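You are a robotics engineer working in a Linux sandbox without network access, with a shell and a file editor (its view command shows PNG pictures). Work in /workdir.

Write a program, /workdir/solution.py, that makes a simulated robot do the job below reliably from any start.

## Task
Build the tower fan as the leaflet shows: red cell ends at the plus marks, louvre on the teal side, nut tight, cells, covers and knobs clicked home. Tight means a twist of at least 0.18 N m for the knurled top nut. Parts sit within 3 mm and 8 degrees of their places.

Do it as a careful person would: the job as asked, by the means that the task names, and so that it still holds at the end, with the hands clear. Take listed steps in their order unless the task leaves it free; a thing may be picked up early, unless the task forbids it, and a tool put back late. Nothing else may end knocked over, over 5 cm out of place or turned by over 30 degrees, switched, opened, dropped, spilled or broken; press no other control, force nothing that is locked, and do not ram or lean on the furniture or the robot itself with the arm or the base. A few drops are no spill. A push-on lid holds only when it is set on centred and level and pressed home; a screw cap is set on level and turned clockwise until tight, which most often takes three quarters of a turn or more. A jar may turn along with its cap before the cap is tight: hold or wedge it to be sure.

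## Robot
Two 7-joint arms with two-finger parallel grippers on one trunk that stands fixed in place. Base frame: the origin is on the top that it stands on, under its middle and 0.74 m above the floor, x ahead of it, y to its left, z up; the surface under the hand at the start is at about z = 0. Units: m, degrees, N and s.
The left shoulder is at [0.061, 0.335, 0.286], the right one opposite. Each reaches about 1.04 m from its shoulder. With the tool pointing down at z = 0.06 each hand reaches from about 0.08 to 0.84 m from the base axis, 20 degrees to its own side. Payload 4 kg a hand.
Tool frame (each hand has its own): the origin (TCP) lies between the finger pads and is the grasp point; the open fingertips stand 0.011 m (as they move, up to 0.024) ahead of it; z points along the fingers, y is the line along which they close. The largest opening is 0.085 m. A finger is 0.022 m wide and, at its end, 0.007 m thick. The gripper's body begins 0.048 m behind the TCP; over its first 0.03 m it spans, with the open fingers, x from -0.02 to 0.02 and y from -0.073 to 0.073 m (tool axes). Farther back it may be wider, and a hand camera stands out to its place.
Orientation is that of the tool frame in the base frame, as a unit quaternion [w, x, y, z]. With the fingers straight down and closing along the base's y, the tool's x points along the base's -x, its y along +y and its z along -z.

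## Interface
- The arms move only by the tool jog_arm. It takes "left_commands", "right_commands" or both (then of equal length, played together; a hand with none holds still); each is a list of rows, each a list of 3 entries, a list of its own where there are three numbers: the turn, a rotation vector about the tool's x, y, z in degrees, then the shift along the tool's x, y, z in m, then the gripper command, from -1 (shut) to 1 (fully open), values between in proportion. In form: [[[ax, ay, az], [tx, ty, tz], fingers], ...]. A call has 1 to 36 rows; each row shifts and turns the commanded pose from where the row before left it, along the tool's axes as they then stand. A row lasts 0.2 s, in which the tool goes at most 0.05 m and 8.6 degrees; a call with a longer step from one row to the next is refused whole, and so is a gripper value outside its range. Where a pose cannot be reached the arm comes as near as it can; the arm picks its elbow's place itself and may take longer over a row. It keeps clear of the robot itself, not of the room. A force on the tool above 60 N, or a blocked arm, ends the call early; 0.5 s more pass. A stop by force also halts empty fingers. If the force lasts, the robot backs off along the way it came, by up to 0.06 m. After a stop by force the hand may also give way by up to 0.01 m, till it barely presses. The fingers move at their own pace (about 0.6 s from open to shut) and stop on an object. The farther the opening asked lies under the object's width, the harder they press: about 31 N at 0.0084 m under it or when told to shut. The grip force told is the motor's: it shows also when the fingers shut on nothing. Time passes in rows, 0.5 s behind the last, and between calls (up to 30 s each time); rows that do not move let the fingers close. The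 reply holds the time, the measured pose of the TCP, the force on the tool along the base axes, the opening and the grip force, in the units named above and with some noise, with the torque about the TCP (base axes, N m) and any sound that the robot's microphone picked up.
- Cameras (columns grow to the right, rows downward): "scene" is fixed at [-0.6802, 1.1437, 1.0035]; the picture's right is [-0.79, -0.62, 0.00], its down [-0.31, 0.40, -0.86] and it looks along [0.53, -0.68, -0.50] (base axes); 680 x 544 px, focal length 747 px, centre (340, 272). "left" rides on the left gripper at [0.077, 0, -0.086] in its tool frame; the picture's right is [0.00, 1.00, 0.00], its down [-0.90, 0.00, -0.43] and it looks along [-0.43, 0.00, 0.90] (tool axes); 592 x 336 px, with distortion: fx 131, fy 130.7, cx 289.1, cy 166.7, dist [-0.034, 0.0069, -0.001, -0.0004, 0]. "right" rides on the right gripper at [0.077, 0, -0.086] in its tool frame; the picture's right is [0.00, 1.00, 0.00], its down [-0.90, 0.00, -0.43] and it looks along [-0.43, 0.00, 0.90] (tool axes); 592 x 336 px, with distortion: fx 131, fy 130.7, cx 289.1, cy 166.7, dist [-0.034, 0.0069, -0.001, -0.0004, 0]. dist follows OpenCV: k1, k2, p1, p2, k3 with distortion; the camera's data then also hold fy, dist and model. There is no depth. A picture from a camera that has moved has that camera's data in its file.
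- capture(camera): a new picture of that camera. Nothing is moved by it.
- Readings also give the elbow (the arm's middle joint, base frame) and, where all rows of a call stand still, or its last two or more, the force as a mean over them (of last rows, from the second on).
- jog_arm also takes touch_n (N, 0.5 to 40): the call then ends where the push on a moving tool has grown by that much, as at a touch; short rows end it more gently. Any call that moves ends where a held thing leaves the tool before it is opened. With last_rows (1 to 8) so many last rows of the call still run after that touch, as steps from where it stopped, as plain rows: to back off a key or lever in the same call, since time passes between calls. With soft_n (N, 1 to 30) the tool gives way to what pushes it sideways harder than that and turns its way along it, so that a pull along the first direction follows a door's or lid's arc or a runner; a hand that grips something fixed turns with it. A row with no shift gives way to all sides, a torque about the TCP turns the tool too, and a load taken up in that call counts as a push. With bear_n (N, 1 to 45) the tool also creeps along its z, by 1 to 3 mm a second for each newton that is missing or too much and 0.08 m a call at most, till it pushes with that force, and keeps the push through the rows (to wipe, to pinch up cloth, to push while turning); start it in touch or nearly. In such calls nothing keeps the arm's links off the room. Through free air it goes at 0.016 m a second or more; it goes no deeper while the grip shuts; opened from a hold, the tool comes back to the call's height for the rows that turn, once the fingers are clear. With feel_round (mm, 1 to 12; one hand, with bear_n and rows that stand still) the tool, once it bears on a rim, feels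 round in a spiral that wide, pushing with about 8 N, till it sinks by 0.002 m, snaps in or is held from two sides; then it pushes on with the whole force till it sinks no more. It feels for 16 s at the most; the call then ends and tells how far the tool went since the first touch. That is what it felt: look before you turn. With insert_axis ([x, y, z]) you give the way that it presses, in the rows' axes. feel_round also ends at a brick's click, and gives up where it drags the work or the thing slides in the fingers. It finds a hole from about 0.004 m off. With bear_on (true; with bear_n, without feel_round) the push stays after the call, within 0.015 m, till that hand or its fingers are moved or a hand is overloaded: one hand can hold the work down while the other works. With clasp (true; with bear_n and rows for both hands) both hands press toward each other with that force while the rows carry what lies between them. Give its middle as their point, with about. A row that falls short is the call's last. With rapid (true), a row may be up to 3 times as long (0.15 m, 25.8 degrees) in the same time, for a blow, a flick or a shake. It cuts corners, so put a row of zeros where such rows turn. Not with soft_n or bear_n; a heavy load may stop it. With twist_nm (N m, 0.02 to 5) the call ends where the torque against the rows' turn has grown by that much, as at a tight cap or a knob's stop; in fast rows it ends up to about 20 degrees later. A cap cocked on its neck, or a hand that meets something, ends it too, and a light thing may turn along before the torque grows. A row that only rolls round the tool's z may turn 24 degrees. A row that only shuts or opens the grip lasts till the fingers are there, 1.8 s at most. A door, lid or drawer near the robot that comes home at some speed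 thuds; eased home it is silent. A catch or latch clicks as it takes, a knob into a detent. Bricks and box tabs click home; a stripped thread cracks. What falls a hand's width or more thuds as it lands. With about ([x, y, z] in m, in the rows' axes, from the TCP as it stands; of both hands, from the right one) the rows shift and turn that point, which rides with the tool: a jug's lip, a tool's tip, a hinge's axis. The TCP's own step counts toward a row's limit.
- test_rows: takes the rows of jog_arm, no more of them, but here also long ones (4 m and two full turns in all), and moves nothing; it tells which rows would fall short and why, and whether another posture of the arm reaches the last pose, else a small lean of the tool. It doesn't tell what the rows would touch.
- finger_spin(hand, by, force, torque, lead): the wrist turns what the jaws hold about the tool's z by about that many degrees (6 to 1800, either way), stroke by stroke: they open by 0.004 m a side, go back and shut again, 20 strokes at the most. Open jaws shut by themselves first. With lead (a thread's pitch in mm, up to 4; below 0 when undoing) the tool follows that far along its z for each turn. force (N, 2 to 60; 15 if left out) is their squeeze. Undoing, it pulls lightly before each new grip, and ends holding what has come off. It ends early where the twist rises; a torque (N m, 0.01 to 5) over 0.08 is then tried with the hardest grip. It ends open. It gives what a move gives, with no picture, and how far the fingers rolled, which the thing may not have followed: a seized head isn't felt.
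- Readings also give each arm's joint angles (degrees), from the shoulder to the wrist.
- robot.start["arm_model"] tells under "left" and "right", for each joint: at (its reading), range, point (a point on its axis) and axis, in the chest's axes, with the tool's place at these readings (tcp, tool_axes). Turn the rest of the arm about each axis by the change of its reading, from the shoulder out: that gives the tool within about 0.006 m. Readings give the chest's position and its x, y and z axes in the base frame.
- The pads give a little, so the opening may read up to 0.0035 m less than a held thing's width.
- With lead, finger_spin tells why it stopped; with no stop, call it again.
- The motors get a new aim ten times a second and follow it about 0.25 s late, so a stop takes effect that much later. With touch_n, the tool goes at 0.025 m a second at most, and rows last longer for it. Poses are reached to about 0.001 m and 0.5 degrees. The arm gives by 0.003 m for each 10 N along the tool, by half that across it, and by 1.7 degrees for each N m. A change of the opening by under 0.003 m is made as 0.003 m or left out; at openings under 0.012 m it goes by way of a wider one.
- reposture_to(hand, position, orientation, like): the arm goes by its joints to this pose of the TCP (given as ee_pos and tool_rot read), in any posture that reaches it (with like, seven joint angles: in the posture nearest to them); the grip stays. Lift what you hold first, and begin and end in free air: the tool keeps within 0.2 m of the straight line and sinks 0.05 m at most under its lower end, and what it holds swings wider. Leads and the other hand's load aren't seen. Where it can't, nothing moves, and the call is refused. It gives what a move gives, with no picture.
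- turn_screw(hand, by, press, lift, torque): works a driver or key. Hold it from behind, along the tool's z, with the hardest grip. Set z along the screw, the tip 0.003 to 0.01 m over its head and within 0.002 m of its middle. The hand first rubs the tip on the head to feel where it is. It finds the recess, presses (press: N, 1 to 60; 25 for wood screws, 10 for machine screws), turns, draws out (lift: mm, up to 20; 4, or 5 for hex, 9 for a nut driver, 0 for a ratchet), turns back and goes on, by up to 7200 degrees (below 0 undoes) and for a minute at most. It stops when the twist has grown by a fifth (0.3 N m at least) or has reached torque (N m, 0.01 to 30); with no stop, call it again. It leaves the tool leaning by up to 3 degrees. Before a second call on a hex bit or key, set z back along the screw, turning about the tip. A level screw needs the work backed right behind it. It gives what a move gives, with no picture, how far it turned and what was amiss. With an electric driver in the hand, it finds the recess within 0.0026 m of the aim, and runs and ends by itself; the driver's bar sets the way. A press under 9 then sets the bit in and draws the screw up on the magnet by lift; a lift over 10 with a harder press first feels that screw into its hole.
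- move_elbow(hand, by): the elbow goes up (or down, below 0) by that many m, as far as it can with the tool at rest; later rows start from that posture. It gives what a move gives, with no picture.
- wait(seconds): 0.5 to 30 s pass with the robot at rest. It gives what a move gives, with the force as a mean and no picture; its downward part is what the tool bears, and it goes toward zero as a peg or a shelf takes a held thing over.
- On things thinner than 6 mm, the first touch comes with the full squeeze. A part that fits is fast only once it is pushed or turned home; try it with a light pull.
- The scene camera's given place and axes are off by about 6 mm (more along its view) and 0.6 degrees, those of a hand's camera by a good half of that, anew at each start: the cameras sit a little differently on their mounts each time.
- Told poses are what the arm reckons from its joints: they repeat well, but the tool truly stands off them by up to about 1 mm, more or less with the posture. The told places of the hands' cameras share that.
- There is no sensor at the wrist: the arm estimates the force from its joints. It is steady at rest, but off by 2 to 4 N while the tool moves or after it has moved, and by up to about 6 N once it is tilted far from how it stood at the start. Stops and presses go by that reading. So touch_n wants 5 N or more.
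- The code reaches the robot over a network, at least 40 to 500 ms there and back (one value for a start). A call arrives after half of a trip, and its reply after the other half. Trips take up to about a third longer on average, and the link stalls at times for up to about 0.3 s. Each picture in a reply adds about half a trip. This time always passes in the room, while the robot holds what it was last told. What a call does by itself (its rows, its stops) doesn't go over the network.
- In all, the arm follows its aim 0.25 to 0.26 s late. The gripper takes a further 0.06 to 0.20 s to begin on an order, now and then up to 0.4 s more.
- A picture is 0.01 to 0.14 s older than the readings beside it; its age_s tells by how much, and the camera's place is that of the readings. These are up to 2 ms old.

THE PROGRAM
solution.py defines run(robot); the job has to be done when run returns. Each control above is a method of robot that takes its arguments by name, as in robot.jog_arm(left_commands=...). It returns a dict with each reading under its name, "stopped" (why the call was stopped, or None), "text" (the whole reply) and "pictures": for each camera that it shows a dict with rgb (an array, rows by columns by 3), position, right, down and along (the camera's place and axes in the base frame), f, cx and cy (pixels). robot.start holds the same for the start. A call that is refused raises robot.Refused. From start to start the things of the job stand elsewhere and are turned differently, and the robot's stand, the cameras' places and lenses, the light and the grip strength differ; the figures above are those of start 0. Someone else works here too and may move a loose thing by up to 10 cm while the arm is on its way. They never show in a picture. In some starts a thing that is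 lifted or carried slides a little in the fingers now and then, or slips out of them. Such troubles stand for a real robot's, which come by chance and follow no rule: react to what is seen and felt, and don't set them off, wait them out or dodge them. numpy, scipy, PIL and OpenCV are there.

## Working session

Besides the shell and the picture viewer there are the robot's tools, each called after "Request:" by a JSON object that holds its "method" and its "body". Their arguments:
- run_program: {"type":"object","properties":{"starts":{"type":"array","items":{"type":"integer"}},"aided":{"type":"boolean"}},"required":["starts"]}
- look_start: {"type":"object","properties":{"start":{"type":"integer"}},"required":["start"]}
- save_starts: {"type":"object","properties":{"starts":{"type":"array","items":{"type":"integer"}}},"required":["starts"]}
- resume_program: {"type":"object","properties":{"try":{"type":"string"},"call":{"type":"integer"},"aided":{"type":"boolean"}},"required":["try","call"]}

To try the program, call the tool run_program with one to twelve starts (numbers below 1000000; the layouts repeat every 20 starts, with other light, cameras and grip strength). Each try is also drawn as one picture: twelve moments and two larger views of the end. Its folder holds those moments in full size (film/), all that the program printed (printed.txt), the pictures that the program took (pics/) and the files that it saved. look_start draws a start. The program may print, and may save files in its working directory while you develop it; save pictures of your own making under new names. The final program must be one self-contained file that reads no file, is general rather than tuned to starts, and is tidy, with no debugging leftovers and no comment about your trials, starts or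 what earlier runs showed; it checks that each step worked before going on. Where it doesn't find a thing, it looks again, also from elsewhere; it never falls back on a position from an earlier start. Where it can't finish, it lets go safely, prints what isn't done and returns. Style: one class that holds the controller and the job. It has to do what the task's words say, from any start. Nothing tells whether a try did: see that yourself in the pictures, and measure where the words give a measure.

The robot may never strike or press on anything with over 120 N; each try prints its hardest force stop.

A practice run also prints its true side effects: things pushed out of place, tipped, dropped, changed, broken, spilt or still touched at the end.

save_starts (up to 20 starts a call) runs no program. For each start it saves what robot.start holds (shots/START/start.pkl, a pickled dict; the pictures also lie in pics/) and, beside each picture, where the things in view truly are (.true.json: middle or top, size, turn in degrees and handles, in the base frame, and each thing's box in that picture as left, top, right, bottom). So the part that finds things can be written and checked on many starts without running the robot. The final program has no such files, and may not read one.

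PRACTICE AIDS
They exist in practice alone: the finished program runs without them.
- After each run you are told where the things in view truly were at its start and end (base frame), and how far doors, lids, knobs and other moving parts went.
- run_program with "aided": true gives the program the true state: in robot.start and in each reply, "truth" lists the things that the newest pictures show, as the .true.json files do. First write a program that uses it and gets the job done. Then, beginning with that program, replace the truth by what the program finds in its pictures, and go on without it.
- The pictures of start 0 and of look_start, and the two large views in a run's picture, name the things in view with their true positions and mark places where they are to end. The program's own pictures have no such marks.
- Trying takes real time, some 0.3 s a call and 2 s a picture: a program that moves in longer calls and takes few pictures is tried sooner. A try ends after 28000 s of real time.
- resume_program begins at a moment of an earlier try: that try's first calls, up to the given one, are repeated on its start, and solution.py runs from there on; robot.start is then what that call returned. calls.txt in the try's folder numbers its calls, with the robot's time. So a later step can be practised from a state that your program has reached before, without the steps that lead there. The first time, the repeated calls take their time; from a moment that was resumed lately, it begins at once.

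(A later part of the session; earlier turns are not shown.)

```bash
cd /workdir && cat src/f_finding.py src/g_strays.py
```

```text
# ---------------------------------------------------------------- finding things by their colours

# Limits of log red/green, log blue/green and log brightness, each against the table beside the spot,
# and how softly they end.
ANY = (-9, 9)
COLOURS = {
    "table": ((-0.03, 0.03), (-0.03, 0.03), (-0.3, 0.12), (0.04, 0.04, 0.2)),
    "white": ((0.0, 0.13), (-0.19, -0.08), (0.1, 9), (0.08, 0.05, 0.4)),
    "cream": ((0.08, 0.25), (-0.36, -0.21), (0.2, 9), (0.08, 0.05, 0.4)),
    "shadow": ((-0.04, 0.04), (-0.04, 0.04), (-0.8, 0), (0.05, 0.05, 0.2)),
    "grey": ((-0.05, 0.3), (-0.4, 0.05), (-9, 9), (0.08, 0.08, 1)),
    "tan": ((0.1, 0.4), (-0.8, -0.24), (-1, 9), (0.08, 0.06, 0.4)),
    "pale": ((-0.04, 0.12), (-0.12, 0.04), (0.28, 9), (0.08, 0.06, 0.26)),
    "dark": ((-0.05, 0.6), (-0.6, 0.05), (-9, -0.3), (0.08, 0.08, 0.27)),
    "black": ((-0.2, 0.3), (-0.3, 0.2), (-9, -1.0), (0.2, 0.2, 0.6)),
    "green": ((-9, -0.4), (-9, -0.35), ANY, (0.25, 0.17, 1)),
    "red": ((0.45, 9), (-0.35, 0.15), ANY, (0.28, 0.15, 1)),
    "teal": ((-9, -0.35), (-0.17, 0.05), ANY, (0.25, 0.1, 1)),
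    "blue": ((-9, -0.15), (0.18, 9), ANY, (0.12, 0.1, 1)),
}
Sighting = namedtuple("Sighting", "pose score support")
CELL = 3 * MM
TABLE_GREY = 105
WORKTOP = ((-0.18, 0.6), (-0.84, 0.66))
OFF_THE_TABLE = [block((-9e5, -150), (-9e5, 9e5), (-9e5, 2))] + [
    block((-9e5, 9e5), y, (-9e5, 2)) for y in ((-9e5, -810), (630, 9e5))]


def make_view(hand, picture, mount, opening, solids):
    """A hand camera's picture, with what the robot leaves clear in it and its tints against the table."""
    axes = np.column_stack([picture[name] for name in ("right", "down", "along")])
    told = frame(picture["position"], Rotation.from_matrix(axes).as_matrix())
    lens = (picture["f"], picture["fy"], picture["cx"], picture["cy"], *picture["dist"])
    beads = hand_beads(opening)
    beads = beads[beads[:, 0] < 0.03]
    beads = np.column_stack([apply(told @ inverse(CAMERA), beads[:, :3]), beads[:, 3] + 1.5 * MM])
    image = cv2.GaussianBlur(picture["rgb"].astype(np.float32), (0, 0), 0.5)
    view = View(hand, image, told, twisted(told, mount), lens, solids, beads, None, None)

    size, logs = image.shape[1::-1], np.log(image + 3)
    tint = np.dstack([logs[..., 0] - logs[..., 1], logs[..., 2] - logs[..., 1], logs.mean(2)])
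    coarse = cv2.resize(tint, None, fx=0.25, fy=0.25, interpolation=cv2.INTER_AREA)
    points = back_project(view, 4.0 * np.indices(coarse.shape[:2])[::-1].transpose(1, 2, 0) + 1.5)
    clear = ~hidden(points, view.pose[:3, 3], solids, beads).reshape(coarse.shape[:2])
    on_table = clear & (np.abs(points[:, :2] - (0.16, -0.07)) < (0.23, 0.46)).all(1).reshape(clear.shape)
    table = np.median(coarse[on_table if on_table.sum() > 50 else clear], axis=0)
    gain = np.float32(np.clip(TABLE_GREY / np.exp(table[2]), 1, 2))
    for _ in range(3):
        weight = (clear * np.exp(-0.5 * (((coarse - table) / (0.03, 0.03, 0.2)) ** 2).sum(2)))[..., None]
        spread = cv2.GaussianBlur(np.dstack([weight * (coarse - table), weight]), (0, 0), 4)
        table = table + spread[..., :3] / (spread[..., 3:] + 0.05)
    tint = (tint - cv2.resize(table, size)).astype(np.float32)
    return view._replace(image=image * gain, clear=cv2.resize(clear.astype(np.float32), size), tint=tint)


def coloured(tints, colour):
    """How well tints match a colour, from 0 to 1."""
    *limits, softness = COLOURS[colour]
    low, high = np.array(limits).T
    return (1 - np.maximum(low - tints, tints - high) / softness).clip(0, 1).prod(-1)


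def colour_share(views, points, colour, others=()):
    """How much of a colour the views show at each point, and how well they see it."""
    total, seen = np.zeros(len(points)), np.zeros(len(points))
    for view in views:
        eye = view.pose[:3, 3]
        weight = (0.3 / np.linalg.norm(points - eye, axis=1).clip(0.2)) ** 3
        near = np.flatnonzero(weight > 0.1)
        pixels = project(view, points[near])
        weight = weight[near] * in_picture(view, pixels) * sample(view.clear, pixels) * ~hidden(points[near], eye, others)
        total[near] += weight * coloured(sample(view.tint, pixels), colour)
        seen[near] += weight
    return total / (seen + 0.03), seen


def lattice(area, height):
    """Points a CELL apart over an area (its x limits and its y limits), as x by y by 3."""
    x, y = (np.arange(low, high + CELL / 2, CELL) for low, high in area)
    return np.stack(np.broadcast_arrays(x[:, None], y, height), -1)


def stencils(kind, pose):
    """A level slice through each coloured piece of a thing, and the table round it, with a weight for each point."""
    result = []
    for colour, solid in [(kind.colour, kind.solids[0])] + kind.spots:
        solid = posed(pose, [solid])[0]
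        extent = np.abs(solid.pose[:3, :3]) @ solid.half
        reach = np.ceil((np.abs(solid.pose[:2, 3] - pose[:2, 3]) + extent[:2]) / CELL + 3) * CELL
        height = solid.pose[2, 3] + extent[2] * (0.95 if abs(solid.pose[2, 2]) > 0.9 or not solid.radius else 0.4)
        points = lattice(np.column_stack([pose[:2, 3] - reach, pose[:2, 3] + reach]), height)
        apart = distance(solid, points)
        inside, ring = apart < 0, (apart > CELL) & (apart < 3 * CELL)
        result.append((colour, points, inside / max(inside.sum(), 1) - ring / ring.sum()))
    reach = np.ceil(radius_of(kind) / CELL + 9) * CELL
    points = lattice(pose[:2, 3:] + (-reach, reach), 0)
    ring = np.abs(np.linalg.norm((points - pose[:3, 3])[..., :2], axis=2) - reach + 2 * CELL) < 2 * CELL
    return result + [("table", points, ring / ring.sum())]


def radius_of(kind):
    return np.linalg.norm(kind.solids[0].half[:2]) if kind.solids[0].radius < kind.solids[0].half[0] else kind.solids[0].half.max()


def overall(scores):
    """One score from those of a thing's stencils."""
    *pieces, table = np.clip(scores, 0, 1)
    return (np.exp(np.log(np.add(pieces, 0.03)).mean(0)) - 0.03) * np.minimum(table / 0.6, 1)


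def likeness(views, kind, pose, others=()):
    """How well the views show a thing's colours inside it and not round it, from 0 to 1."""
    scores = []
    for colour, points, weights in stencils(kind, pose):
        shares, seen = colour_share(views, points[weights != 0], colour, others)
        seen, inside = seen.clip(0, 0.3), weights[weights != 0] > 0
        scores.append(np.subtract(*(shares[k] @ seen[k] / (seen[k].sum() + 0.02 * k.sum() + 1e-9) for k in (inside, ~inside))))
    return float(max(overall(scores), 0))


def likely_poses(views, kind, rest, area, others, count):
    """The likeliest free places in an area for a thing that rests like `rest`, but for its place and its yaw."""
    first = posed(rest, kind.solids)[0]
    is_round = first.radius >= first.half[0] and abs(first.pose[2, 2]) > 0.9
    yaws = [0] if is_round else np.arange(0, 360 if kind.spots else 180, 5 if first.half.max() > 0.05 else 10)
    padded = np.array(area) + np.array([-1, 1]) * np.ceil(first.half.max() / CELL + 6) * CELL
    maps, scores = {}, []
    for yaw in yaws:
        pieces = []
        for colour, points, weights in stencils(kind, standing(0, 0, 0, yaw) @ rest):
            layer = colour, round(points[0, 0, 2], 3)
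            if layer not in maps:
                grid = lattice(padded, layer[1])
                maps[layer] = colour_share(views, grid.reshape(-1, 3), colour)[0].reshape(grid.shape[:2])
            pieces.append(cv2.filter2D(maps[layer], -1, weights))
        scores.append(overall(pieces))
    best, turn = np.max(scores, 0), np.argmax(scores, 0)
    within = ((grid[..., :2] >= np.array(area)[:, 0]) & (grid[..., :2] <= np.array(area)[:, 1])).all(-1)
    peaks = np.argwhere(within & (best == maximum_filter(best, 7)) & (best > 0.02))
    poses = [standing(*grid[i, j, :2], 0, yaws[turn[i, j]]) @ rest for i, j in peaks[np.argsort(-best[tuple(peaks.T)])]]
    return list(itertools.islice((pose for pose in poses if is_free(kind, pose, others)), count))


def is_free(kind, pose, others):
    """Whether a thing can be at `pose` without lying deep in other things."""
    beads = beads_in(posed(pose, kind.solids[:1]))
    return clearance(others, beads[None, :, :3], beads[:, 3])[0] > -5 * MM


def nearest_views(views, pose, count):
    """The views that see a place from nearest."""
    seen = [colour_share([view], pose[None, :3, 3], "table")[1][0] for view in views]
    return [views[k] for k in np.argsort(seen)[::-1][:count] if seen[k] > 0]


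def sighting(views, kind, pose, others):
    """A thing fitted near `pose` on the table, and how sure it is that it is there, from 0 to 1."""
    views = nearest_views(views, pose, 6)
    if not views:
        return Sighting(pose, 0.0, 0.0)
    fit = fit_shape(views, kind.solids, pose, (3, 3, 0, 0, 0, 3), others + posed(pose, kind.extras))
    return Sighting(fit.pose, float(np.sqrt(fit.support * likeness(views, kind, fit.pose, others))), fit.support)


def front_wall(views, others):
    """Solids for the cartons and the leaning leaflet that stand where the free table ends."""
    grid = lattice(((0.3, 0.62), WORKTOP[1]), 0)
    shares, seen = colour_share(views, grid.reshape(-1, 3), "table", others)
    evidence = gaussian_filter1d(((shares - 0.35) * seen.clip(0, 0.2)).reshape(grid.shape[:2]), 3, axis=1).cumsum(0)
    known = evidence.max(0) > 0.8
    y = grid[0, :, 1]
    front = np.interp(y, y[known], grid[evidence.argmax(0), 0, 0][known]) if known.any() else np.full(len(y), 0.38)
    solids = []
    for strip in np.array_split(np.arange(len(y)), 25):
        x, across = np.percentile(front[strip], 25) / MM, (y[strip[0]] / MM - 2, y[strip[-1]] / MM + 2)
        solids += [block((x, 900), across, (0, 185)), block((x + 50, 900), across, (0, 290))]
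    return solids


# ---------------------------------------------------------------- finding a part that lies anyhow

# What a part may look like from any side, in light or shade, where that differs from its colour from above.
ANY_SIDE = {"cover": "tan", "motor": "grey", "nut": "grey"}
# The face of a part that is plain while the one opposite is not: its direction, and half its size (mm).
PLAIN_FACES = {"cover": (EZ, (33, 11, 11)), "knob": (EZ, (3.5, 3.5, 7)), "nut": (EZ, (6, 6, 10)), "side": (EX, (5, 24, 50))}
VOXEL = 4 * MM


def surprise(view, colour, things, room):
    """For each pixel, how much better a colour explains it than the table and the known things do, from -1 to 1."""
    size = view.image.shape[1::-1]
    pixels = 2.0 * np.indices((size[1] // 2, size[0] // 2))[::-1].transpose(1, 2, 0) + 0.5
    points = back_project(view, pixels)

    def covered(solids):
        mask = hidden(points, view.pose[:3, 3], solids).reshape(pixels.shape[:2])
        return cv2.resize(cv2.dilate(mask.astype(np.float32), np.ones((3, 3))), size)

    table = coloured(view.tint, "table")
    match = coloured(view.tint, colour) * (1 - 0.7 * table)
    explained = np.maximum(np.maximum(table, 0.7 * coloured(view.tint, "shadow")), covered(room + OFF_THE_TABLE))
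    for thing in things:
        if in_picture(view, project(view, thing.pose[:3, 3]), -100):
            kind = KINDS[thing.kind]
            looks = np.maximum(coloured(view.tint, kind.colour), coloured(view.tint, ANY_SIDE.get(thing.kind, kind.colour)))
            explained = np.maximum(explained, covered(bulk(thing)) * np.maximum(looks, 0.4))
            for spot_colour, solid in kind.spots:
                explained = np.maximum(explained, covered(posed(thing.pose, [solid])) * coloured(view.tint, spot_colour))
    return cv2.GaussianBlur((match - explained).astype(np.float32), (0, 0), 1.0)


def surprise_in_space(views, maps, grid, others):
    """The views' mean surprise at each point of a grid; low inside known things."""
    points = grid.reshape(-1, 3)
    pixels = [project(view, points) for view in views]
    values = np.array([sample(image, at) for image, at in zip(maps, pixels)])
    seen = np.array([in_picture(view, at) * sample(view.clear, at) for view, at in zip(views, pixels)])
    open_points = np.flatnonzero((values * seen).max(0) > -0.1)
    for k, view in enumerate(views):
        seen[k, open_points] *= ~hidden(points[open_points], view.pose[:3, 3], others)
    result = ((values * seen).sum(0) - 0.25) / (seen.sum(0) + 1.2)
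    inside = clearance(others, points[open_points, None], np.zeros(1), VOXEL) < -MM
    result[open_points[inside]] = -1
    return result.reshape(grid.shape[:3])


def is_round(solid):
    return solid.radius >= solid.half[0]


def levelled(kind, pose):
    """A round part spun about its axis, so that its y is level."""
    axis = pose[:3, :3] @ kind.solids[0].pose[:3, 2]
    if not is_round(kind.solids[0]) or abs(axis[2]) > 0.99:
        return pose
    y = unit(np.cross(EZ, axis))
    axes = (axis, y, np.cross(axis, y)) if kind.turns is KEYED else (np.cross(y, axis), y, axis)
    return frame(pose[:3, 3], np.column_stack(axes))


def filling_poses(kind, space, corner, count):
    """Unlike poses in which a part takes in much of the surprise in a space, each with how much."""
    rng, body = np.random.default_rng(3), kind.solids[0]
    points = apply(body.pose, rng.uniform(-1, 1, (400, 3)) * body.half)
    points = points[distance(body, points) < 0][:70]
    size = np.linalg.norm(body.half)

    def fill(places, rotations):
        index = (points @ rotations.transpose(0, 2, 1) + places[:, None] - corner) / VOXEL
        return map_coordinates(space, index.transpose(2, 0, 1), order=1, cval=-1.0).mean(1)

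    odds = gaussian_filter(space, body.half.min() / VOXEL / 2).clip(0.01).ravel() ** 4
    places = corner + VOXEL * np.column_stack(np.unravel_index(rng.choice(odds.size, 12000, p=odds / odds.sum()), space.shape))
    rotations = Rotation.random(len(places), rng).as_matrix()
    rotations[::2] = turns(EZ, rng.uniform(0, 7, 6000)) @ np.array(kind.rests)[rng.integers(len(kind.rests), size=6000)]
    keep = spread_out(places, fill(places, rotations), 2 * size, 100)[:400]
    places, rotations = places[keep], rotations[keep]
    best = fill(places, rotations)
    for stride in np.geomspace(size / 6, MM, 60):
        there = places + rng.normal(0, stride, places.shape)
        turned = Rotation.from_rotvec(rng.normal(0, stride / size, places.shape)).as_matrix() @ rotations
        values = fill(there, turned)
        better = values > best
        places[better], rotations[better], best[better] = there[better], turned[better], values[better]
    found = []
    for k in np.argsort(-best):
        pose = frame(places[k], rotations[k])
        near = [other for other in found if np.linalg.norm(other[:3, 3] - places[k]) < size]
        if len(found) < count and len(near) < count / 2 and not any(alike(body, pose, other) for other in near):
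            found.append(pose)
    return found, lambda pose: float(fill(pose[None, :3, 3], pose[None, :3, :3])[0])


def spread_out(places, values, spacing, most):
    """The indices of places from the best on, with no more than `most` in any cube of some size."""
    counts, result = Counter(), []
    for k in np.argsort(-values):
        cube = tuple(places[k] // spacing)
        counts[cube] += 1
        if counts[cube] <= most:
            result.append(k)
    return result


def unrest(kind, pose, others):
    """By how much a part at a pose would float, or lie inside other things."""
    rims = [(solid.pose, perimeter(solid, 5 * MM)[0], z) for solid in posed(pose, kind.solids + kind.extras)
            for z in np.linspace(-1, 1, 5) * solid.half[2]]
    points = np.vstack([apply(at, np.insert(rim, 2, z, axis=1)) for at, rim, z in rims])
    return abs(min(distance(solid, points).min() for solid in others + [TABLE]))


def alike(solid, a, b):
    """Whether a solid takes up much the same room at two poses."""
    cosines = np.abs(np.diag((a @ solid.pose)[:3, :3].T @ (b @ solid.pose)[:3, :3]))
    turned = cosines[2 if is_round(solid) else 0:].min() < np.cos(min(0.4, 0.007 / solid.half.max()))
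    return not turned and np.linalg.norm(a[:3, 3] - b[:3, 3]) < 7 * MM


def roughness(views, pose, normal, half, others):
    """How unevenly bright a face of a part looks, from 0 to 1; 0.5 if it does not show."""
    grid = np.array(list(itertools.product(np.linspace(-1, 1, 13), repeat=2)))
    axis = np.abs(normal).argmax()
    points = apply(pose, np.insert(grid, axis, normal[axis], axis=1) * half * MM)
    total, weights = 0.025, 0.05
    for view in views:
        eye, pixels = view.pose[:3, 3], project(view, points)
        seen = in_picture(view, pixels) & ~hidden(points, eye, others + view.solids, view.beads)
        weight = max(unit(eye - points.mean(0)) @ pose[:3, :3] @ normal - 0.3, 0) * seen.mean() ** 4
        if weight:
            total, weights = total + weight * min(sample(view.tint, pixels[seen])[:, 2].std() / 0.16, 1), weights + weight
    return total / weights


def right_way_round(views, name, pose, others):
    """How well the marks that tell a part's ends or faces apart agree with a pose, from -1 to 1."""
    if name == "plate":
        return fit_shape(views, KINDS[name].extras[:2], pose, (1, 1, 1, 0, 0, 0), others + posed(pose, KINDS[name].solids)).support
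    if name in PLAIN_FACES:
        normal, half = PLAIN_FACES[name]
        return roughness(views, pose, -normal, half, others) - roughness(views, pose, normal, half, others)
    return sum(colour_share(views, apply(pose, solid.pose[None, :3, 3]), colour, others)[0][0]
               for colour, solid in KINDS[name].spots if colour == "red")


def find_stray(views, name, place, reach, things, room):
    """The best sighting, within `reach` of a place, of a part that may lie anyhow and on anything."""
    kind, others = KINDS[name], [solid for thing in things for solid in bulk(thing)]
    maps = [surprise(view, ANY_SIDE.get(name, kind.colour), things, room) for view in views]
    corner = np.r_[place[:2] - reach, -VOXEL]
    grid = corner + VOXEL * np.indices([int(2 * reach / VOXEL)] * 2 + [50]).transpose(1, 2, 3, 0)
    poses, fill = filling_poses(kind, surprise_in_space(views, maps, grid, others + [TABLE]), corner, 30)

    def fitted(pose, spread):
        fit = fit_shape(views, kind.solids, pose, spread, others, rounds=3)
        support = fit.support * fit.count / (fit.count + 15)
        doubt = np.clip(unrest(kind, fit.pose, others) / (30 * MM) - 0.07, 0, 0.15)
        return Sighting(fit.pose, support + 0.5 * fill(fit.pose) - doubt, support)

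    swing = min(14, 0.25 / np.linalg.norm(kind.solids[0].half))
    best = max((fitted(pose, (3, 3, 3) + (swing,) * 3) for pose in poses), key=lambda seen: seen.score)
    middle = frame(np.mean(limits_of(kind.solids), axis=0))
    flips = [middle @ frame(rotation=spin(axis, 180)) @ inverse(middle) for axis in (EX, EY, EZ)]
    ways_round = [fitted(best.pose @ flip, (2, 2, 2) + (swing / 2,) * 3) for flip in flips] + [best]
    best = max(ways_round, key=lambda seen: seen.score + 0.3 * right_way_round(views, name, seen.pose, others))
    return best._replace(pose=levelled(kind, righted(kind, best.pose)))
```

```bash
cd /workdir && cat src/k_motion.py src/l_sight.py
```

```text
# ---------------------------------------------------------------- the controller and the job

# Places for the left hand to look from (x, y, yaw, pitch); the right hand's are their mirror images.
LOOKOUTS = [(0.28, 0.10, 0, 10), (0.13, 0.12, 0, -15), (0.29, 0.42, 0, 10), (0.12, 0.57, 60, 0)]
MORE_LOOKOUTS = [(-0.05, 0.55, 130, 0), (-0.03, 0.18, 200, 0), (0.25, 0.25, 0, 0)]
SEARCH_ORDER = ("cover", "plate", "cell", "drum", "motor", "knob", "side", "louvre", "mesh", "nut")
SURE, DOUBTFUL = 0.45, 0.3
# How far a part may be off in the fingers (tool axes, mm and degrees): off the table, out of the rack, after slides.
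SQUARE_HOLD, LEANING_HOLD = (0.8, 0.4, 0.7, 0.4, 0.4, 0.4), (0.8, 0.4, 0.7, 0.5, 1.5, 0.5)
SLID_HOLDS = (2.5, 0.5, 2.5, 0.5, 3, 0.5), (5, 0.5, 5, 0.5, 12, 0.5)
GIVE = 0.55 * MM  # how far a press is aimed past its spot, for each newton
PECKS = (0, 2, -2, 3.5, -3.5)  # mm along the base at which a part is tried in its guides
NUT_TORQUE, NUT_TORQUE_NEEDED = 0.25, 0.18


class Setback(Exception):
    """A move or a step did not work out; it may be tried anew."""


class Refusal(Setback):
    """The robot would not make a move."""


class Thing:
    """A thing in the room. One that sits in the rack or on the base has that as its host, and a seat there.

    A part that has been put in its place also has its step.
    """

    def __init__(self, kind, pose, host=None, seat=None):
        self.kind, self.pose, self.host, self.seat, self.step = kind, pose, host, seat, None


class FanBuilder:
    def __init__(self, robot):
        self.robot, self.state = robot, robot.start
        chest = np.array(robot.start["chest position"])
        self.arms = {hand: arm_from_model(robot.start["arm_model"][hand], chest) for hand in HANDS}
        self.bias = {hand: np.zeros(3) for hand in HANDS}
        self.aim = {hand: self.tool(hand) for hand in HANDS}
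        self.jaws = {hand: WIDEST for hand in HANDS}
        self.mounts = {hand: np.zeros(6) for hand in HANDS}
        self.rng = np.random.default_rng(0)
        self.things, self.base, self.held = [], None, None
        self.clicked, self.pecks = False, None
        self.room, self.walls_seen, self.surveyed = list(UNSEEN_ROOM), False, False
        self.rests = {hand: self.rest_posture(hand) for hand in HANDS}

    # ------------------------------------------------------------ readings and simple moves

    def order(self, control, **arguments):
        try:
            self.state = getattr(self.robot, control)(**arguments)
        except self.robot.Refused as refusal:
            raise Refusal(f"{control} was refused: {refusal}")
        for sound in re.findall(r"\b(snap|click|pop)\b", self.state["text"]):
            self.clicked = sound != "pop"
        hold = self.held
        if hold and not self.jaws[hold.hand] and (
                "left the tool" in (self.state["stopped"] or "") or self.opening(hold.hand) < hold.width - 6 * MM):
            self.things.remove(hold.part)
            self.held, self.aim[hold.hand] = None, self.tool(hold.hand)
            raise Setback(f"the {hold.part.kind} has left the fingers")
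        return self.state

    def joints(self, hand):
        return np.radians(self.state[hand + "_joint angles"])

    def told(self, hand):
        w, x, y, z = self.state[hand + "_tool_rot"]
        return frame(self.state[hand + "_ee_pos"], Rotation.from_quat([x, y, z, w]).as_matrix())

    def tool(self, hand):
        """The tool's pose as the hand's camera would have it."""
        return shifted(self.told(hand), self.bias[hand])

    def opening(self, hand):
        return self.state[hand + "_gripper_width"]

    def force(self, hand):
        return np.array(self.state[hand + "_contact_force"])

    def jog(self, hand, *poses, pace=0.035, rest=0, **options):
        """Straight moves through the poses, `pace` m a row, then `rest` still rows. True unless it was stopped."""
        fingers = float(2 * self.jaws[hand] / WIDEST - 1)
        track = [self.aim[hand]]
        for pose in poses:
            start, (length, angle) = track[-1], gap(track[-1], pose)
            count = int(max(length / pace, angle / 8.4)) + 1
            track += [blend(start, pose, (k + 1) / count) for k in range(count)]
        track += track[-1:] * rest
        steps = [inverse(a) @ b for a, b in zip(track, track[1:])]
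        rows = [[np.degrees(rotation_vector(s[:3, :3])).tolist(), s[:3, 3].tolist(), fingers] for s in steps]
        for first in range(0, len(rows), 36):
            if self.order("jog_arm", **{hand + "_commands": rows[first:first + 36]}, **options)["stopped"]:
                self.aim[hand] = self.tool(hand)
                return False
        self.aim[hand] = self.tool(hand) if "bear_n" in options or "soft_n" in options else track[-1]
        return True

    def move(self, hand, *poses, **options):
        """A jog that has to arrive."""
        if not self.jog(hand, *poses, **options):
            raise Setback(f"the {hand} hand was stopped: {self.state['stopped']}")
        length, angle = gap(self.tool(hand), self.aim[hand])
        if length > 4 * MM or angle > 3:
            raise Setback(f"the {hand} hand fell short")

    def set_jaws(self, hand, opening):
        self.jaws[hand] = float(np.clip(opening, 0, WIDEST))
        self.jog(hand, rest=2)

    # ------------------------------------------------------------ travel

    def obstacles(self, hand, *ignored, resting=False):
        """What an arm must keep clear of, with the other arm where it is or at rest."""
        other = HANDS[1 - HANDS.index(hand)]
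        solids = self.room + MAST + [column(self.arms[hand])]
        solids += arm_solids(self.arms[other], self.rests[other] if resting else self.joints(other))
        return solids + self.others(*ignored)

    def others(self, *ignored):
        """The solids of all things but those named and the one in hand."""
        ignored += (self.held.part, *self.riders(self.held.part)) if self.held else ()
        return [solid for thing in self.things if thing not in ignored for solid in bulk(thing)]

    def beads(self, hand):
        beads = hand_beads(self.opening(hand))
        if self.held and self.held.hand == hand:
            beads = np.vstack([beads_in(posed(self.held.in_hand, self.shape_of(self.held.part).solids)), beads])
        return beads

    def travel(self, hand, joints, more_obstacles=()):
        """Takes the arm to a posture through free air, by another route if the robot refuses one."""
        arm, solids, beads = self.arms[hand], self.obstacles(hand) + list(more_obstacles), self.beads(hand)
        for attempt in range(4):
            if self.stands_at(hand, joints):
                return
            route = find_route(arm, self.joints(hand), joints, solids, beads, self.rng, direct=not attempt)
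            if route is None:
                break
            with suppress(Refusal):
                for posture, start in zip(route, [self.joints(hand)] + route):
                    track = tool_track(arm, start, posture)
                    if can_trace(arm, self.joints(hand), track, posture, solids):
                        self.jog(hand, *track, pace=0.049)
                    else:
                        self.swing(hand, start)
                    self.swing(hand, posture)
                return
        raise Refusal(f"the {hand} arm finds no free way")

    def stands_at(self, hand, joints):
        both = np.array([joints, self.joints(hand)])
        points, _, rotation = forward(self.arms[hand], both)
        length, angle = gap(*tool_poses(points, rotation))
        return (length < 4 * MM and angle < 2 and np.linalg.norm(points[0, 3] - points[1, 3]) < 0.05
                and np.abs(both[0] - both[1]).max() < 0.6)

    def swing(self, hand, joints):
        """Goes by the joints to a posture."""
        if self.stands_at(hand, joints):
            return
        pose = tool_pose(self.arms[hand], joints)
        x, y, z, w = Rotation.from_matrix(pose[:3, :3]).as_quat()
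        self.order("reposture_to", hand=hand, position=pose[:3, 3].tolist(), orientation=[w, x, y, z],
                   like=np.degrees(joints).tolist())
        self.aim[hand] = self.tool(hand)
        if self.state["stopped"]:
            raise Setback(f"the {hand} arm was stopped: {self.state['stopped']}")

    def rest_posture(self, hand):
        side = 1 if hand == "left" else -1
        pose = frame((0.33, 0.5 * side, 0.4), pointing_down(30 * side))
        joints = postures(self.arms[hand], pose[None], (0,))[1]
        return joints[np.argmax(joints[:, 5])]

    def make_way_for(self, hand):
        other = HANDS[1 - HANDS.index(hand)]
        self.travel(other, self.rests[other])

    # ------------------------------------------------------------ looking

    def look(self, hand):
        """A picture from a hand's camera; its data also tell where the tool stands."""
        picture = self.robot.capture(camera=hand)["pictures"][hand]
        solids = MAST + [solid for side in HANDS
                         for solid in arm_solids(self.arms[side], self.joints(side))[:3 if side == hand else None]]
        if self.held:
            solids = posed(self.load_pose(), KINDS[self.held.part.kind].solids) + solids
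        view = make_view(hand, picture, self.mounts[hand], self.opening(hand), solids)
        self.aim[hand] = view.told @ inverse(CAMERA)
        self.bias[hand] = self.aim[hand][:3, 3] - self.told(hand)[:3, 3]
        return view

    def survey(self):
        """Pictures of the whole table from the empty hands; after the first time, from more and from other places."""
        views, afresh, self.surveyed = [], self.surveyed, True
        for hand, side in zip(HANDS, (1, -1)):
            if self.held and self.held.hand == hand:
                continue
            self.make_way_for(hand)
            for x, y, yaw, pitch in LOOKOUTS + (MORE_LOOKOUTS if afresh else []):
                x, y, yaw = np.array([x, side * y, side * yaw]) + afresh * self.rng.normal(0, (0.025, 0.04, 15))
                paths = np.array([[frame((x, y, z), pointing_down(yaw, pitch))] for z in (0.28, 0.34)])
                way = best_way(self.arms[hand], paths, self.beads(hand), self.obstacles(hand), self.joints(hand), (0, 1))
                with suppress(Refusal):
                    if way:
                        self.travel(hand, way.joints)
                        self.jog(hand, rest=1)
                        views.append(self.look(hand))
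        return views

    def riders(self, host):
        return [thing for thing in self.things if thing.host is host]

    def shape_of(self, thing):
        riders = self.riders(thing)
        return carrying(thing.kind, [(rider.kind, rider.seat) for rider in riders]) if riders else KINDS[thing.kind]

    def note(self, thing, pose):
        """Takes note of where a thing is, and with it what it carries."""
        thing.pose = pose
        for rider in self.riders(thing):
            rider.pose = pose @ rider.seat

    def search(self, views, shape, rests, area, others):
        """The best sighting in an area of a shape that rests in one of the given ways."""
        fixed = MAST + [column(arm) for arm in self.arms.values()] + (self.room[1:] if self.walls_seen else [])
        found = [sighting(views, shape, pose, others)
                 for rest in rests for pose in likely_poses(views, shape, rest, area, others + fixed, 5)]
        return max(found, key=lambda seen: seen.score, default=Sighting(None, 0.0, 0.0))

    def spot(self, thing, views, reach):
        """Looks for a thing where it was, then within `reach` of there. Whether it was found."""
        shape, others = self.shape_of(thing), self.others(thing, *self.riders(thing))
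        seen = sighting(views, shape, thing.pose, others)
        if seen.support > 0.55:
            seen = seen._replace(score=SURE)
        if seen.score < SURE:
            rest = shifted(thing.pose, -thing.pose[:3, 3] * (1, 1, 0))
            rest = frame(rotation=spin(EZ, -yaw_of(rest))) @ rest
            area = np.clip(thing.pose[:2, 3:] + (-reach, reach), *np.array(WORKTOP).T[..., None])
            elsewhere = self.search(views, shape, [rest], area, others)
            seen = elsewhere if elsewhere.score > seen.score + 0.05 else seen
        if seen.score > DOUBTFUL:
            self.note(thing, seen.pose)
        return seen.score > DOUBTFUL

    def find_fixtures(self, views):
        """Finds the base, the rack with its panels, and the cartons."""
        for kind, content in (("base", []), ("rack", RACKED)):
            host = next((thing for thing in self.things if thing.kind == kind), None)
            if host:
                self.spot(host, views, 1.5)
                continue
            seen = self.search(views, carrying(kind, content), [np.eye(4)], WORKTOP, self.others())
            if seen.score < DOUBTFUL:
                raise Setback(f"the {kind} is not to be seen")
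            host = Thing(kind, seen.pose)
            self.things += [host] + [Thing(name, host.pose @ seat, host, seat) for name, seat in content]
            self.base = self.base or host
        if not self.walls_seen:
            self.room = [TABLE] + front_wall(views, self.others())

    def missing(self, kind):
        return sum(step.kind == kind for step in STEPS) - sum(thing.kind == kind for thing in self.things)

    def find_parts(self, views):
        """Checks on the loose parts and looks for those that are missing."""
        for thing in [thing for thing in self.things if thing.kind in SEARCH_ORDER and not thing.host]:
            if not (self.held and thing is self.held.part or self.spot(thing, views, 0.02)):
                self.things.remove(thing)
        for needed in (SURE, DOUBTFUL):
            for kind in SEARCH_ORDER:
                while self.missing(kind):
                    seen = self.search(views, KINDS[kind], [resting(KINDS[kind], UP)], WORKTOP, self.others())
                    if seen.score < needed:
                        break
                    self.things.append(Thing(kind, seen.pose))
            if not self.walls_seen:
                self.room, self.walls_seen = [TABLE] + front_wall(views, self.others()), True

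    def circle_base(self, hand):
        """Pictures of the base from four sides."""
        self.make_way_for(hand)
        offsets = [np.zeros(3)] + [spin(EZ, angle)[:, 0] * radius for radius in (0.04, 0.08) for angle in range(0, 360, 45)]
        paths = [[frame(self.base.pose[:3, 3] + offset + 0.195 * EZ, pointing_down(yaw + 40 * k)) for k in range(7)]
                 for offset in offsets for yaw in range(0, 360, 45)]
        way = best_way(self.arms[hand], np.array(paths), self.beads(hand), self.obstacles(hand), self.joints(hand),
                       np.repeat(20 * np.linalg.norm(offsets, axis=1), 8))
        views = []
        if way:
            self.travel(hand, way.joints)
            for pose in way.poses[::2]:
                self.move(hand, pose, rest=2)
                views.append(self.look(hand))
        return views

    def get_bearings(self):
        """Finds out how the cameras sit on the hands, and where everything is."""
        views = self.survey()
        self.find_fixtures(views)
        for hand in reversed(HANDS):
            views += self.circle_base(hand)
            own = nearest_views([view for view in views if view.hand == hand], self.base.pose, 7)
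            others = self.others(self.base) + posed(self.base.pose, KINDS["base"].extras)
            mount, pose, support = fit_mount(own, KINDS["base"].solids, self.base.pose, others)
            if support < 0.4:
                raise Setback("the base does not show alike in all pictures")
            self.mounts[hand] = mount
            self.note(self.base, pose)
        views = [view._replace(pose=twisted(view.told, self.mounts[view.hand])) for view in views]
        self.find_fixtures(views)
        self.find_parts(views)

    def close_views(self, place, size):
        """Slanting pictures from all round a place, where there may be a thing of some size."""
        views, unknown = [], tube(place * (1, 1, 0), place + EZ * size / 2, size / 2)
        for azimuth in np.arange(0, 360, 72) + self.rng.uniform(0, 72):
            options = list(itertools.product((0.15, 0.19, 0.24, 0.3), (45, 60, 75), (0, 20, -20)))
            paths = [[looking_at(place, reach, azimuth + aside, elevation)] for reach, elevation, aside in options]
            costs = [15 * reach + elevation / 30 + abs(aside) / 40 for reach, elevation, aside in options]
            ways = {hand: best_way(self.arms[hand], paths, hand_beads(WIDEST),
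                                   self.obstacles(hand, resting=True) + [unknown], self.joints(hand), costs)
                    for hand in HANDS}
            for hand in sorted(filter(ways.get, HANDS), key=lambda side: ways[side].cost)[:1]:
                with suppress(Refusal):
                    self.make_way_for(hand)
                    self.set_jaws(hand, WIDEST)
                    self.travel(hand, ways[hand].joints, [unknown])
                    self.jog(hand, rest=1)
                    views.append(self.look(hand))
        return views

    def check_hold(self, view, needed=0.27):
        """Sees how the part sits in the fingers; it may have slid. Whether it is about where it was."""
        hold, kind = self.held, KINDS[self.held.part.kind]
        tool, view = view.told @ inverse(CAMERA), view._replace(solids=view.solids[len(kind.solids):])
        before, others = hold.in_hand, self.others() + posed(tool @ hold.in_hand, kind.extras)
        best = fit_shape([view], kind.solids, tool @ hold.grasped, hold.spread, others, tool)
        for spread, good_enough in zip(SLID_HOLDS, (1, 0.6)):
            if best.support < good_enough:
                fit = fit_shape([view], kind.solids, tool @ hold.grasped, spread, others, tool, 3)
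                if fit.support > best.support + 0.12:
                    best, hold.grasped = fit, inverse(tool) @ fit.pose
        if best.support < needed:
            raise Setback(f"the {hold.part.kind} does not sit right in the fingers")
        hold.in_hand = inverse(tool) @ best.pose
        return gap(before, hold.in_hand)[1] < 6

    def check_host(self, host, view):
        """Sees where the base or the rack stands. Whether that is about where it was."""
        before, others = host.pose, self.others(host, *self.riders(host))
        level = standing(*before[:2, 3], 0, yaw_of(before))
        fit = fit_shape([view], self.shape_of(host).solids, level, (2, 2, 0.6, 0, 0, 1.5),
                        others + posed(level, KINDS[host.kind].extras))
        if fit.support > 0.4:
            self.note(host, fit.pose)
        elif not self.spot(host, [view], 0.13):
            raise Setback(f"the {host.kind} is not where it was")
        length, angle = gap(before, host.pose)
        return length < 8 * MM and angle < 8

    def aim_at(self, part, view):
        """Finds a part under the hand."""
        if part.host:
            self.check_host(part.host, view)
            if part.step:
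                return
            spread = (2, 2, 2, 3, 3, 2) if part.host is self.base else (0.5, 0.5, 0.3, 0.3, 0.3, 0.5)
            fit = fit_shape([view], KINDS[part.kind].solids, part.pose, spread, self.others(part))
            if fit.support > 0.3:
                part.pose = fit.pose
                return
        elif self.spot(part, [view], 0.13):
            return
        raise Setback(f"the {part.kind} is not where it was")
```

```bash
cd /workdir && cat src/m_plan.py src/n_handling.py src/o_job.py src/z_run.py
```

```text
    # ------------------------------------------------------------ choosing grips and places

    def put_way(self, hand, kind, in_hand, width, goals, solids, near):
        """The best way down to one of the goals for a part that is held as `in_hand` tells."""
        paths = []
        for goal in goals:
            bottom = limits_of(posed(goal, KINDS[kind].solids))[0][2]
            lift = 0.05 if kind == "base" else max(CARRY_HEIGHT - bottom, 0.04)
            ends = [turn @ inverse(in_hand) for turn in KINDS[kind].turns]
            paths += [line(raised(goal, lift), goal, 7) @ end for end in ends if (goal @ end)[2, 2] < 0.2]
        return best_way(self.arms[hand], paths, hand_beads(loosened(width)), solids, near)

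    def take_way(self, hand, part, grip, solids):
        """The best way to a grip, with the fingers wide open if there is room; the way and the opening."""
        targets = [part.pose @ turn @ grip.pose for turn in KINDS[part.kind].turns]
        paths = [way_down(at) for at in targets if at[2, 2] < -0.3 and abs(at[2, 1]) < 0.5]
        for play in (16 * MM, 8 * MM):
            opening = min(grip.width + play, WIDEST)
            way = best_way(self.arms[hand], paths, hand_beads(opening), solids, self.rests[hand])
            if way:
                return way, opening
        return None, None

    def plan(self, part, goals, grips):
        """The hand, grip and way that take a part up so that it can be put at one of the goals, or None."""
        best = None
        solids = {hand: self.obstacles(hand, part, resting=True) for hand in HANDS}
        body = posed(part.pose, KINDS[part.kind].solids)
        for grip, hand in itertools.product(sorted(grips, key=lambda g: g.cost), HANDS):
            if best and grip.cost + 1 >= best.cost:
                break
            take, opening = self.take_way(hand, part, grip, solids[hand] + body)
            if take and (not best or grip.cost + take.cost < best.cost):
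                put = self.put_way(hand, part.kind, inverse(grip.pose), grip.width, goals, solids[hand], take.joints)
                if put and (not best or grip.cost + take.cost + put.cost < best.cost):
                    best = Plan(hand, part, grip, opening, take, grip.cost + take.cost + put.cost)
        return best

    def has_room(self, pose, limit):
        """Whether the parts still to come can be built in, at a cost under `limit`, on a base at `pose`."""
        solids = {hand: self.obstacles(hand, self.base, *self.riders(self.base), resting=True) for hand in HANDS}
        tower = bulk(Thing("base", pose))
        for step in STEPS:
            goals = [raised(pose @ step.seat, step.release)]
            ways = (self.put_way(hand, step.kind, inverse(grip.pose), grip.width, goals, solids[hand] + tower,
                                 self.rests[hand]) for grip in KINDS[step.kind].grips for hand in HANDS)
            if not self.seated(step) and not any(way and way.cost < limit for way in ways):
                return False
            tower += bulk(Thing(step.kind, pose @ step.seat))
        return True

    def free_places(self, thing, margin):
        """Places on the table in front of the robot where a thing can stand, and how much room each has round it."""
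        places = lattice(((0.15, 0.39), (-0.3, 0.3)), 0.012)[::5, ::5].reshape(-1, 3)
        solids = self.others(thing, *self.riders(thing)) + self.room[1:] + MAST + [column(a) for a in self.arms.values()]
        room = clearance(solids, places[:, None], np.array([np.linalg.norm(KINDS[thing.kind].solids[0].half)]), 0.1)
        return places[room > margin, :2], room[room > margin]

    def open_places(self, part, rest):
        """Poses just over the table for a part that is to rest in the given way with much room round it."""
        places, room = self.free_places(part, 0.005)
        merit = room.round(2) - 0.05 * np.linalg.norm(places - (0.27, 0), axis=1) + self.rng.normal(0, 0.005, len(room))
        kind, yaw = KINDS[part.kind], yaw_of(self.base.pose)
        is_round = len(kind.turns) >= len(ROUND) and abs(rest[2, 2]) > 0.9
        return [standing(x, y, LEEWAY, yaw + turn) @ resting(kind, rest) for x, y in places[np.argsort(-merit)[:12:3]]
                for turn in range(0, 360, 360 if is_round else 60)]

    # ------------------------------------------------------------ taking and letting go

    def take(self, parts, goals, spare=False):
        """Takes up one of the parts in a grip that suits the goals. False if there is no such grip."""
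        for _ in range(3):
            plans = (self.plan(part, goals, spare_grips(part) if spare else KINDS[part.kind].grips) for part in parts)
            plan = min(filter(None, plans), key=lambda p: p.cost, default=None)
            if plan is None:
                return False
            path = self.hover(plan.hand, plan.part, plan.opening, plan.way)
            if path is not None:
                self.grasp(plan, path)
                return True
        raise Setback(f"the {parts[0].kind} keeps moving")

    def hover(self, hand, part, opening, way):
        """Brings a hand over a part and looks. Gives the way's poses by that look, or None if it needs a new way."""
        planned = part.pose
        self.make_way_for(hand)
        if opening < self.jaws[hand]:
            self.set_jaws(hand, opening)
        self.travel(hand, way.joints)
        self.jaws[hand] = opening
        self.move(hand, way.poses[1], rest=3)
        self.aim_at(part, self.look(hand))
        length, angle = gap(planned, part.pose)
        if length < 7 * MM and angle < 8:
            return part.pose @ inverse(planned) @ way.poses
        self.move(hand, way.poses[0])
        return None

    def grasp(self, plan, path):
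        hand, part, grip = plan.hand, plan.part, plan.grip
        self.move(hand, path[1])
        self.move(hand, path[-1], touch_n=12, rest=1)
        self.set_jaws(hand, 0)
        if abs(self.opening(hand) - grip.width) > 4 * MM:
            self.set_jaws(hand, plan.opening)
            raise Setback(f"the {part.kind} is not between the fingers")
        self.held = SimpleNamespace(hand=hand, part=part, width=self.opening(hand), in_hand=inverse(grip.pose),
                                    grasped=inverse(grip.pose), spread=LEANING_HOLD if part.host else SQUARE_HOLD)
        part.host = None
        self.move(hand, path[1], pace=0.015)
        self.move(hand, path[0], rest=2)

    def load_pose(self):
        return self.tool(self.held.hand) @ self.held.in_hand

    def lower(self, height, force, pace):
        """Lowers the part in hand straight down to a height, or until it pushes with `force`."""
        hand = self.held.hand
        return self.jog(hand, raised(self.aim[hand], height - self.load_pose()[2, 3]), touch_n=force, pace=pace)

    def let_go(self, clear):
        """Opens the fingers a little and rises to the height `clear`."""
        hold, hand, self.held = self.held, self.held.hand, None
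        self.set_jaws(hand, loosened(hold.width))
        self.jog(hand, raised(self.aim[hand], 0.025), pace=0.01)
        self.aim[hand] = self.tool(hand)
        self.move(hand, raised(self.aim[hand], max(clear - self.aim[hand][2, 3], 0)), rest=2)

    def way_for_load(self, goals):
        hold, hand = self.held, self.held.hand
        return self.put_way(hand, hold.part.kind, hold.in_hand, hold.width, goals,
                            self.obstacles(hand, resting=True), self.joints(hand))

    def carry_to(self, goals):
        """Carries the part in hand to the start of its way down to one of the goals, and gives that way."""
        hand, way = self.held.hand, self.way_for_load(goals)
        if way is None:
            raise Setback(f"there is no way to put the {self.held.part.kind} down")
        self.make_way_for(hand)
        self.travel(hand, way.joints)
        self.move(hand, way.poses[0], rest=2)
        return way

    def set_down(self, goals):
        """Sets the part in hand down on the table, from one of the goals, which are just over it."""
        hand, part = self.held.hand, self.held.part
        way = self.carry_to(goals)
        goal = way.poses[-1] @ self.held.in_hand
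        goal = shifted(resting(KINDS[part.kind], goal[:3, :3]), goal[:3, 3] * (1, 1, 0))
        self.move(hand, raised(way.poses[-1], 0.04))
        self.lower(goal[2, 3] - 5 * MM, 7, 0.002)
        self.note(part, righted(KINDS[part.kind], goal))
        self.let_go(way.poses[-1][2, 3] + 0.06)
        if not self.spot(part, [self.look(hand)], 0.05):
            raise Setback(f"the {part.kind} does not lie where it was put")

    def put_aside(self):
        """Sets the part in hand down in the open, upright if that can be done."""
        part = self.held.part
        choices = ([raised(place, spare) for place in self.open_places(part, rest)]
                   for rest in KINDS[part.kind].rests + [self.load_pose()[:3, :3]] for spare in (0, 0.012))
        self.set_down(next(filter(self.way_for_load, choices), []))

    def bring_out(self, parts, seat):
        """Sets a part that no grip takes to its seat down where one does, or at least turns it that way."""
        name, kind = parts[0].kind, KINDS[parts[0].kind]
        for rest in kind.rests:
            goals = self.open_places(parts[0], rest)
            if rest is kind.rests[0]:
                handy = (goal for goal in goals if self.plan(Thing(name, raised(goal, -LEEWAY)), [seat], kind.grips))
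                goals = list(itertools.islice(handy, 6))
            if goals and self.take(parts, goals, spare=True):
                return self.set_down(goals)
        raise Setback(f"the {name} cannot be reached")

    def fetch(self, step):
        """Takes up a part for a step, in a grip in which it can be built in."""
        for _ in range(4):
            parts = [thing for thing in self.things if thing.kind == step.kind and not thing.step]
            if not parts:
                raise Setback(f"the {step.name} is not to be seen")
            seat = raised(self.base.pose @ step.seat, step.release)
            if self.take(parts, [seat]):
                return
            self.bring_out(parts, seat)
        raise Setback(f"no grip suits the {step.name}")

    # ------------------------------------------------------------ building a part in

    def line_up(self, step):
        """Brings the part in hand to just over its way in, by sight. Gives the height at which the hand is clear."""
        hold, hand = self.held, self.held.hand
        for _ in range(3):
            way = self.carry_to([raised(self.base.pose @ step.seat, step.release)])
            seat = inverse(self.base.pose) @ raised(way.poses[-1], -step.release) @ hold.in_hand
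            view = self.look(hand)
            if self.check_hold(view) & self.check_host(self.base, view):
                break
        else:
            raise Setback("the base keeps moving")
        goal = raised(self.base.pose @ seat, step.entry + 6 * MM) @ inverse(hold.in_hand)
        for _ in range(3):
            self.move(hand, raised(goal, max(self.aim[hand][2, 3] - goal[2, 3], 0)))
            if not self.jog(hand, goal, touch_n=10, rest=2):
                early = self.load_pose()[2, 3] - (self.base.pose @ seat)[2, 3] - step.entry
                hold.grasped = inverse(self.tool(hand)) @ raised(self.load_pose(), -early)
                self.move(hand, raised(self.aim[hand], 8 * MM), rest=2)
            view = self.look(hand)
            if not self.check_hold(view) & self.check_host(self.base, view):
                raise Setback("the part and the base are no longer lined up")
            goal = raised(self.base.pose @ seat, step.entry + 6 * MM) @ inverse(hold.in_hand)
            length, angle = gap(self.aim[hand], goal)
            if length < 2.5 * MM and angle < 1.5:
                break
        self.move(hand, goal, rest=1)
        return way.poses[0][2, 3]

    def insert(self, step):
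        """Lowers the part into its guides. If it meets a rim, it feels for them or is tried a little to one side."""
        hand, home = self.held.hand, (self.base.pose @ step.seat)[2, 3]
        start, self.clicked = self.aim[hand], False
        for offset in itertools.islice(self.pecks, len(PECKS)):
            self.move(hand, raised(self.aim[hand], start[2, 3] - self.aim[hand][2, 3]),
                      shifted(start, self.base.pose[:3, 0] * offset * MM))
            if step.kind == "cell":
                self.lower(home + step.release + MM, 5.5, 0.001)
            elif not self.sink(step):
                self.jog(hand, rest=2, bear_n=12, feel_round=4, insert_axis=(-self.aim[hand][2, :3]).tolist())
                self.sink(step)
            if not self.check_hold(self.look(hand), 0):
                raise Setback(f"the {step.name} has tipped in the fingers")
            if self.is_inside(step):
                return
        raise Setback(f"the {step.name} does not go in")

    def sink(self, step):
        """Lowers the part in hand toward its seat till it meets something. Whether it is then inside its guides."""
        self.lower((self.base.pose @ step.seat)[2, 3] + step.release + MM, 8, 0.004)
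        return self.is_inside(step)

    def is_inside(self, step):
        return self.clicked or self.load_pose()[2, 3] < (self.base.pose @ step.seat)[2, 3] + step.slack

    def press(self, part, force):
        """Presses on a part in its seat with the shut fingers. Gives how far over its place it then sits."""
        poses, costs = presses(part.step)
        for _ in range(3):
            paths = [way_down(at) for at in self.base.pose @ poses]
            ways = {hand: best_way(self.arms[hand], paths, hand_beads(0), self.obstacles(hand, part, resting=True),
                                   self.joints(hand), costs) for hand in HANDS}
            hand = min(filter(ways.get, HANDS), key=lambda side: ways[side].cost, default=None)
            path = self.hover(hand, part, 0, ways[hand]) if hand else None
            if path is not None:
                self.move(hand, path[1], raised(path[-1], 0.03))
                self.jog(hand, raised(path[-1], -force * GIVE - 5 * MM), touch_n=force, pace=0.002)
                excess = self.tool(hand)[2, 3] - path[-1][2, 3]
                self.move(hand, path[1], pace=0.015)
                self.move(hand, path[0])
                return excess
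        raise Setback(f"the {part.step.name} cannot be pressed")

    def press_home(self, part):
        """Presses a part till it clicks, or till it is down if it has no catch."""
        step = part.step
        for force in (step.push, min(step.push + 10, HARDEST)):
            excess = self.press(part, force)
            if excess < -3.5 * MM:
                self.things.remove(part)
                raise Setback(f"the {step.name} is not in its place")
            if self.clicked if step.push == CLICK else excess < 2.5 * MM:
                return
        self.seat(part, raised(step.seat, excess))
        raise Setback(f"the {step.name} does not go home")

    def twist(self, hand, by, torque):
        """Turns the nut on, and gives the twist that it has met."""
        text = self.order("finger_spin", hand=hand, by=by, force=20, torque=torque, lead=1.0)["text"]
        self.aim[hand] = self.tool(hand)
        slipping = re.search(r"at about ([\d.]+) N m", text)
        return torque if "rose to the torque" in text else float(slipping[1]) if slipping else 0.0

    def tighten_nut(self):
        """Runs the nut down its thread, then tightens it. Whether it has twice met the twist that it needs."""
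        hand = self.held.hand
        self.jaws[hand] = loosened(self.held.width)
        if not any(self.twist(hand, 1080, 0.07) for _ in range(4)):
            return False
        tight = (None for _ in range(8) if self.twist(hand, 120, NUT_TORQUE) > NUT_TORQUE_NEEDED + 0.02)
        return len(list(itertools.islice(tight, 2))) == 2

    def seat(self, part, seat, step=None):
        """Takes note that a part sits on the base; with a step, in its place."""
        part.host, part.seat, part.step, part.pose = self.base, seat, step, self.base.pose @ seat

    def seated(self, step):
        return next((thing for thing in self.things if thing.step is step), None)

    def build_in(self, step):
        if not self.seated(step):
            if not self.held:
                self.fetch(step)
            part, clear = self.held.part, self.line_up(step)
            self.insert(step)
            if step.kind == "nut" and not self.tighten_nut():
                self.seat(part, inverse(self.base.pose) @ self.load_pose())
            else:
                self.seat(part, step.seat, step)
            self.let_go(clear)
            if not part.step:
                raise Setback("the nut does not get tight")
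        if step.push:
            self.press_home(self.seated(step))

    # ------------------------------------------------------------ the job

    def make_room(self):
        """Moves the base, as little as will do, if the hands lack room round it."""
        if self.has_room(self.base.pose, 3.5):
            return
        places = self.free_places(self.base, -0.01)[0]
        places = places[np.argsort(np.linalg.norm(places - self.base.pose[:2, 3], axis=1))][::3]
        for limit, (x, y) in itertools.product((2, 3.5), places):
            goal = standing(x, y, LEEWAY, yaw_of(self.base.pose))
            if self.has_room(goal, limit) and self.take([self.base], [goal]):
                return self.set_down([goal])

    def rise(self):
        """Lifts both hands straight up, clear of everything on the table."""
        for hand in HANDS:
            goal = raised(self.aim[hand], max(0.34 - self.aim[hand][2, 3], 0))
            goal[0, 3] = min(goal[0, 3], 0.4)
            self.jog(hand, raised(self.aim[hand], goal[2, 3] - self.aim[hand][2, 3]), goal, pace=0.02)

    def recover(self, attempt):
        """Gets the hands clear after a setback. A part in hand gets a second try, else all is looked at afresh."""
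        self.rise()
        if self.held and attempt % 2 and self.held.part is not self.base:
            return
        if self.held and self.held.part.kind not in dict(RACKED):
            self.put_aside()
        if self.walls_seen:
            views = self.survey()
            self.find_fixtures(views)
            self.find_parts(views)
            if not self.held:
                self.make_room()

    def persist(self, name, action, *arguments):
        """Tries an action until it works, a few times at most."""
        for attempt in range(8):
            try:
                if attempt:
                    self.recover(attempt)
                return action(*arguments)
            except Setback as setback:
                print(f"{name}: {setback}")
        raise Setback(f"{name} failed")

    def withdraw(self):
        """Puts down what is still in hand and takes both hands out of the way."""
        for _ in range(3):
            with suppress(Setback):
                self.rise()
                if self.held:
                    self.put_aside()
                for hand in HANDS:
                    self.travel(hand, self.rests[hand])
                return

    def build(self):
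        todo = list(STEPS)
        try:
            self.rise()
            self.persist("looking round", self.get_bearings)
            self.persist("making room", self.make_room)
            while todo:
                self.pecks = itertools.cycle(PECKS)
                self.persist(todo[0].name, self.build_in, todo[0])
                todo.pop(0)
        except Setback:
            print("Not done:", ", ".join(step.name for step in todo))
        self.withdraw()


def run(robot):
    FanBuilder(robot).build()
```

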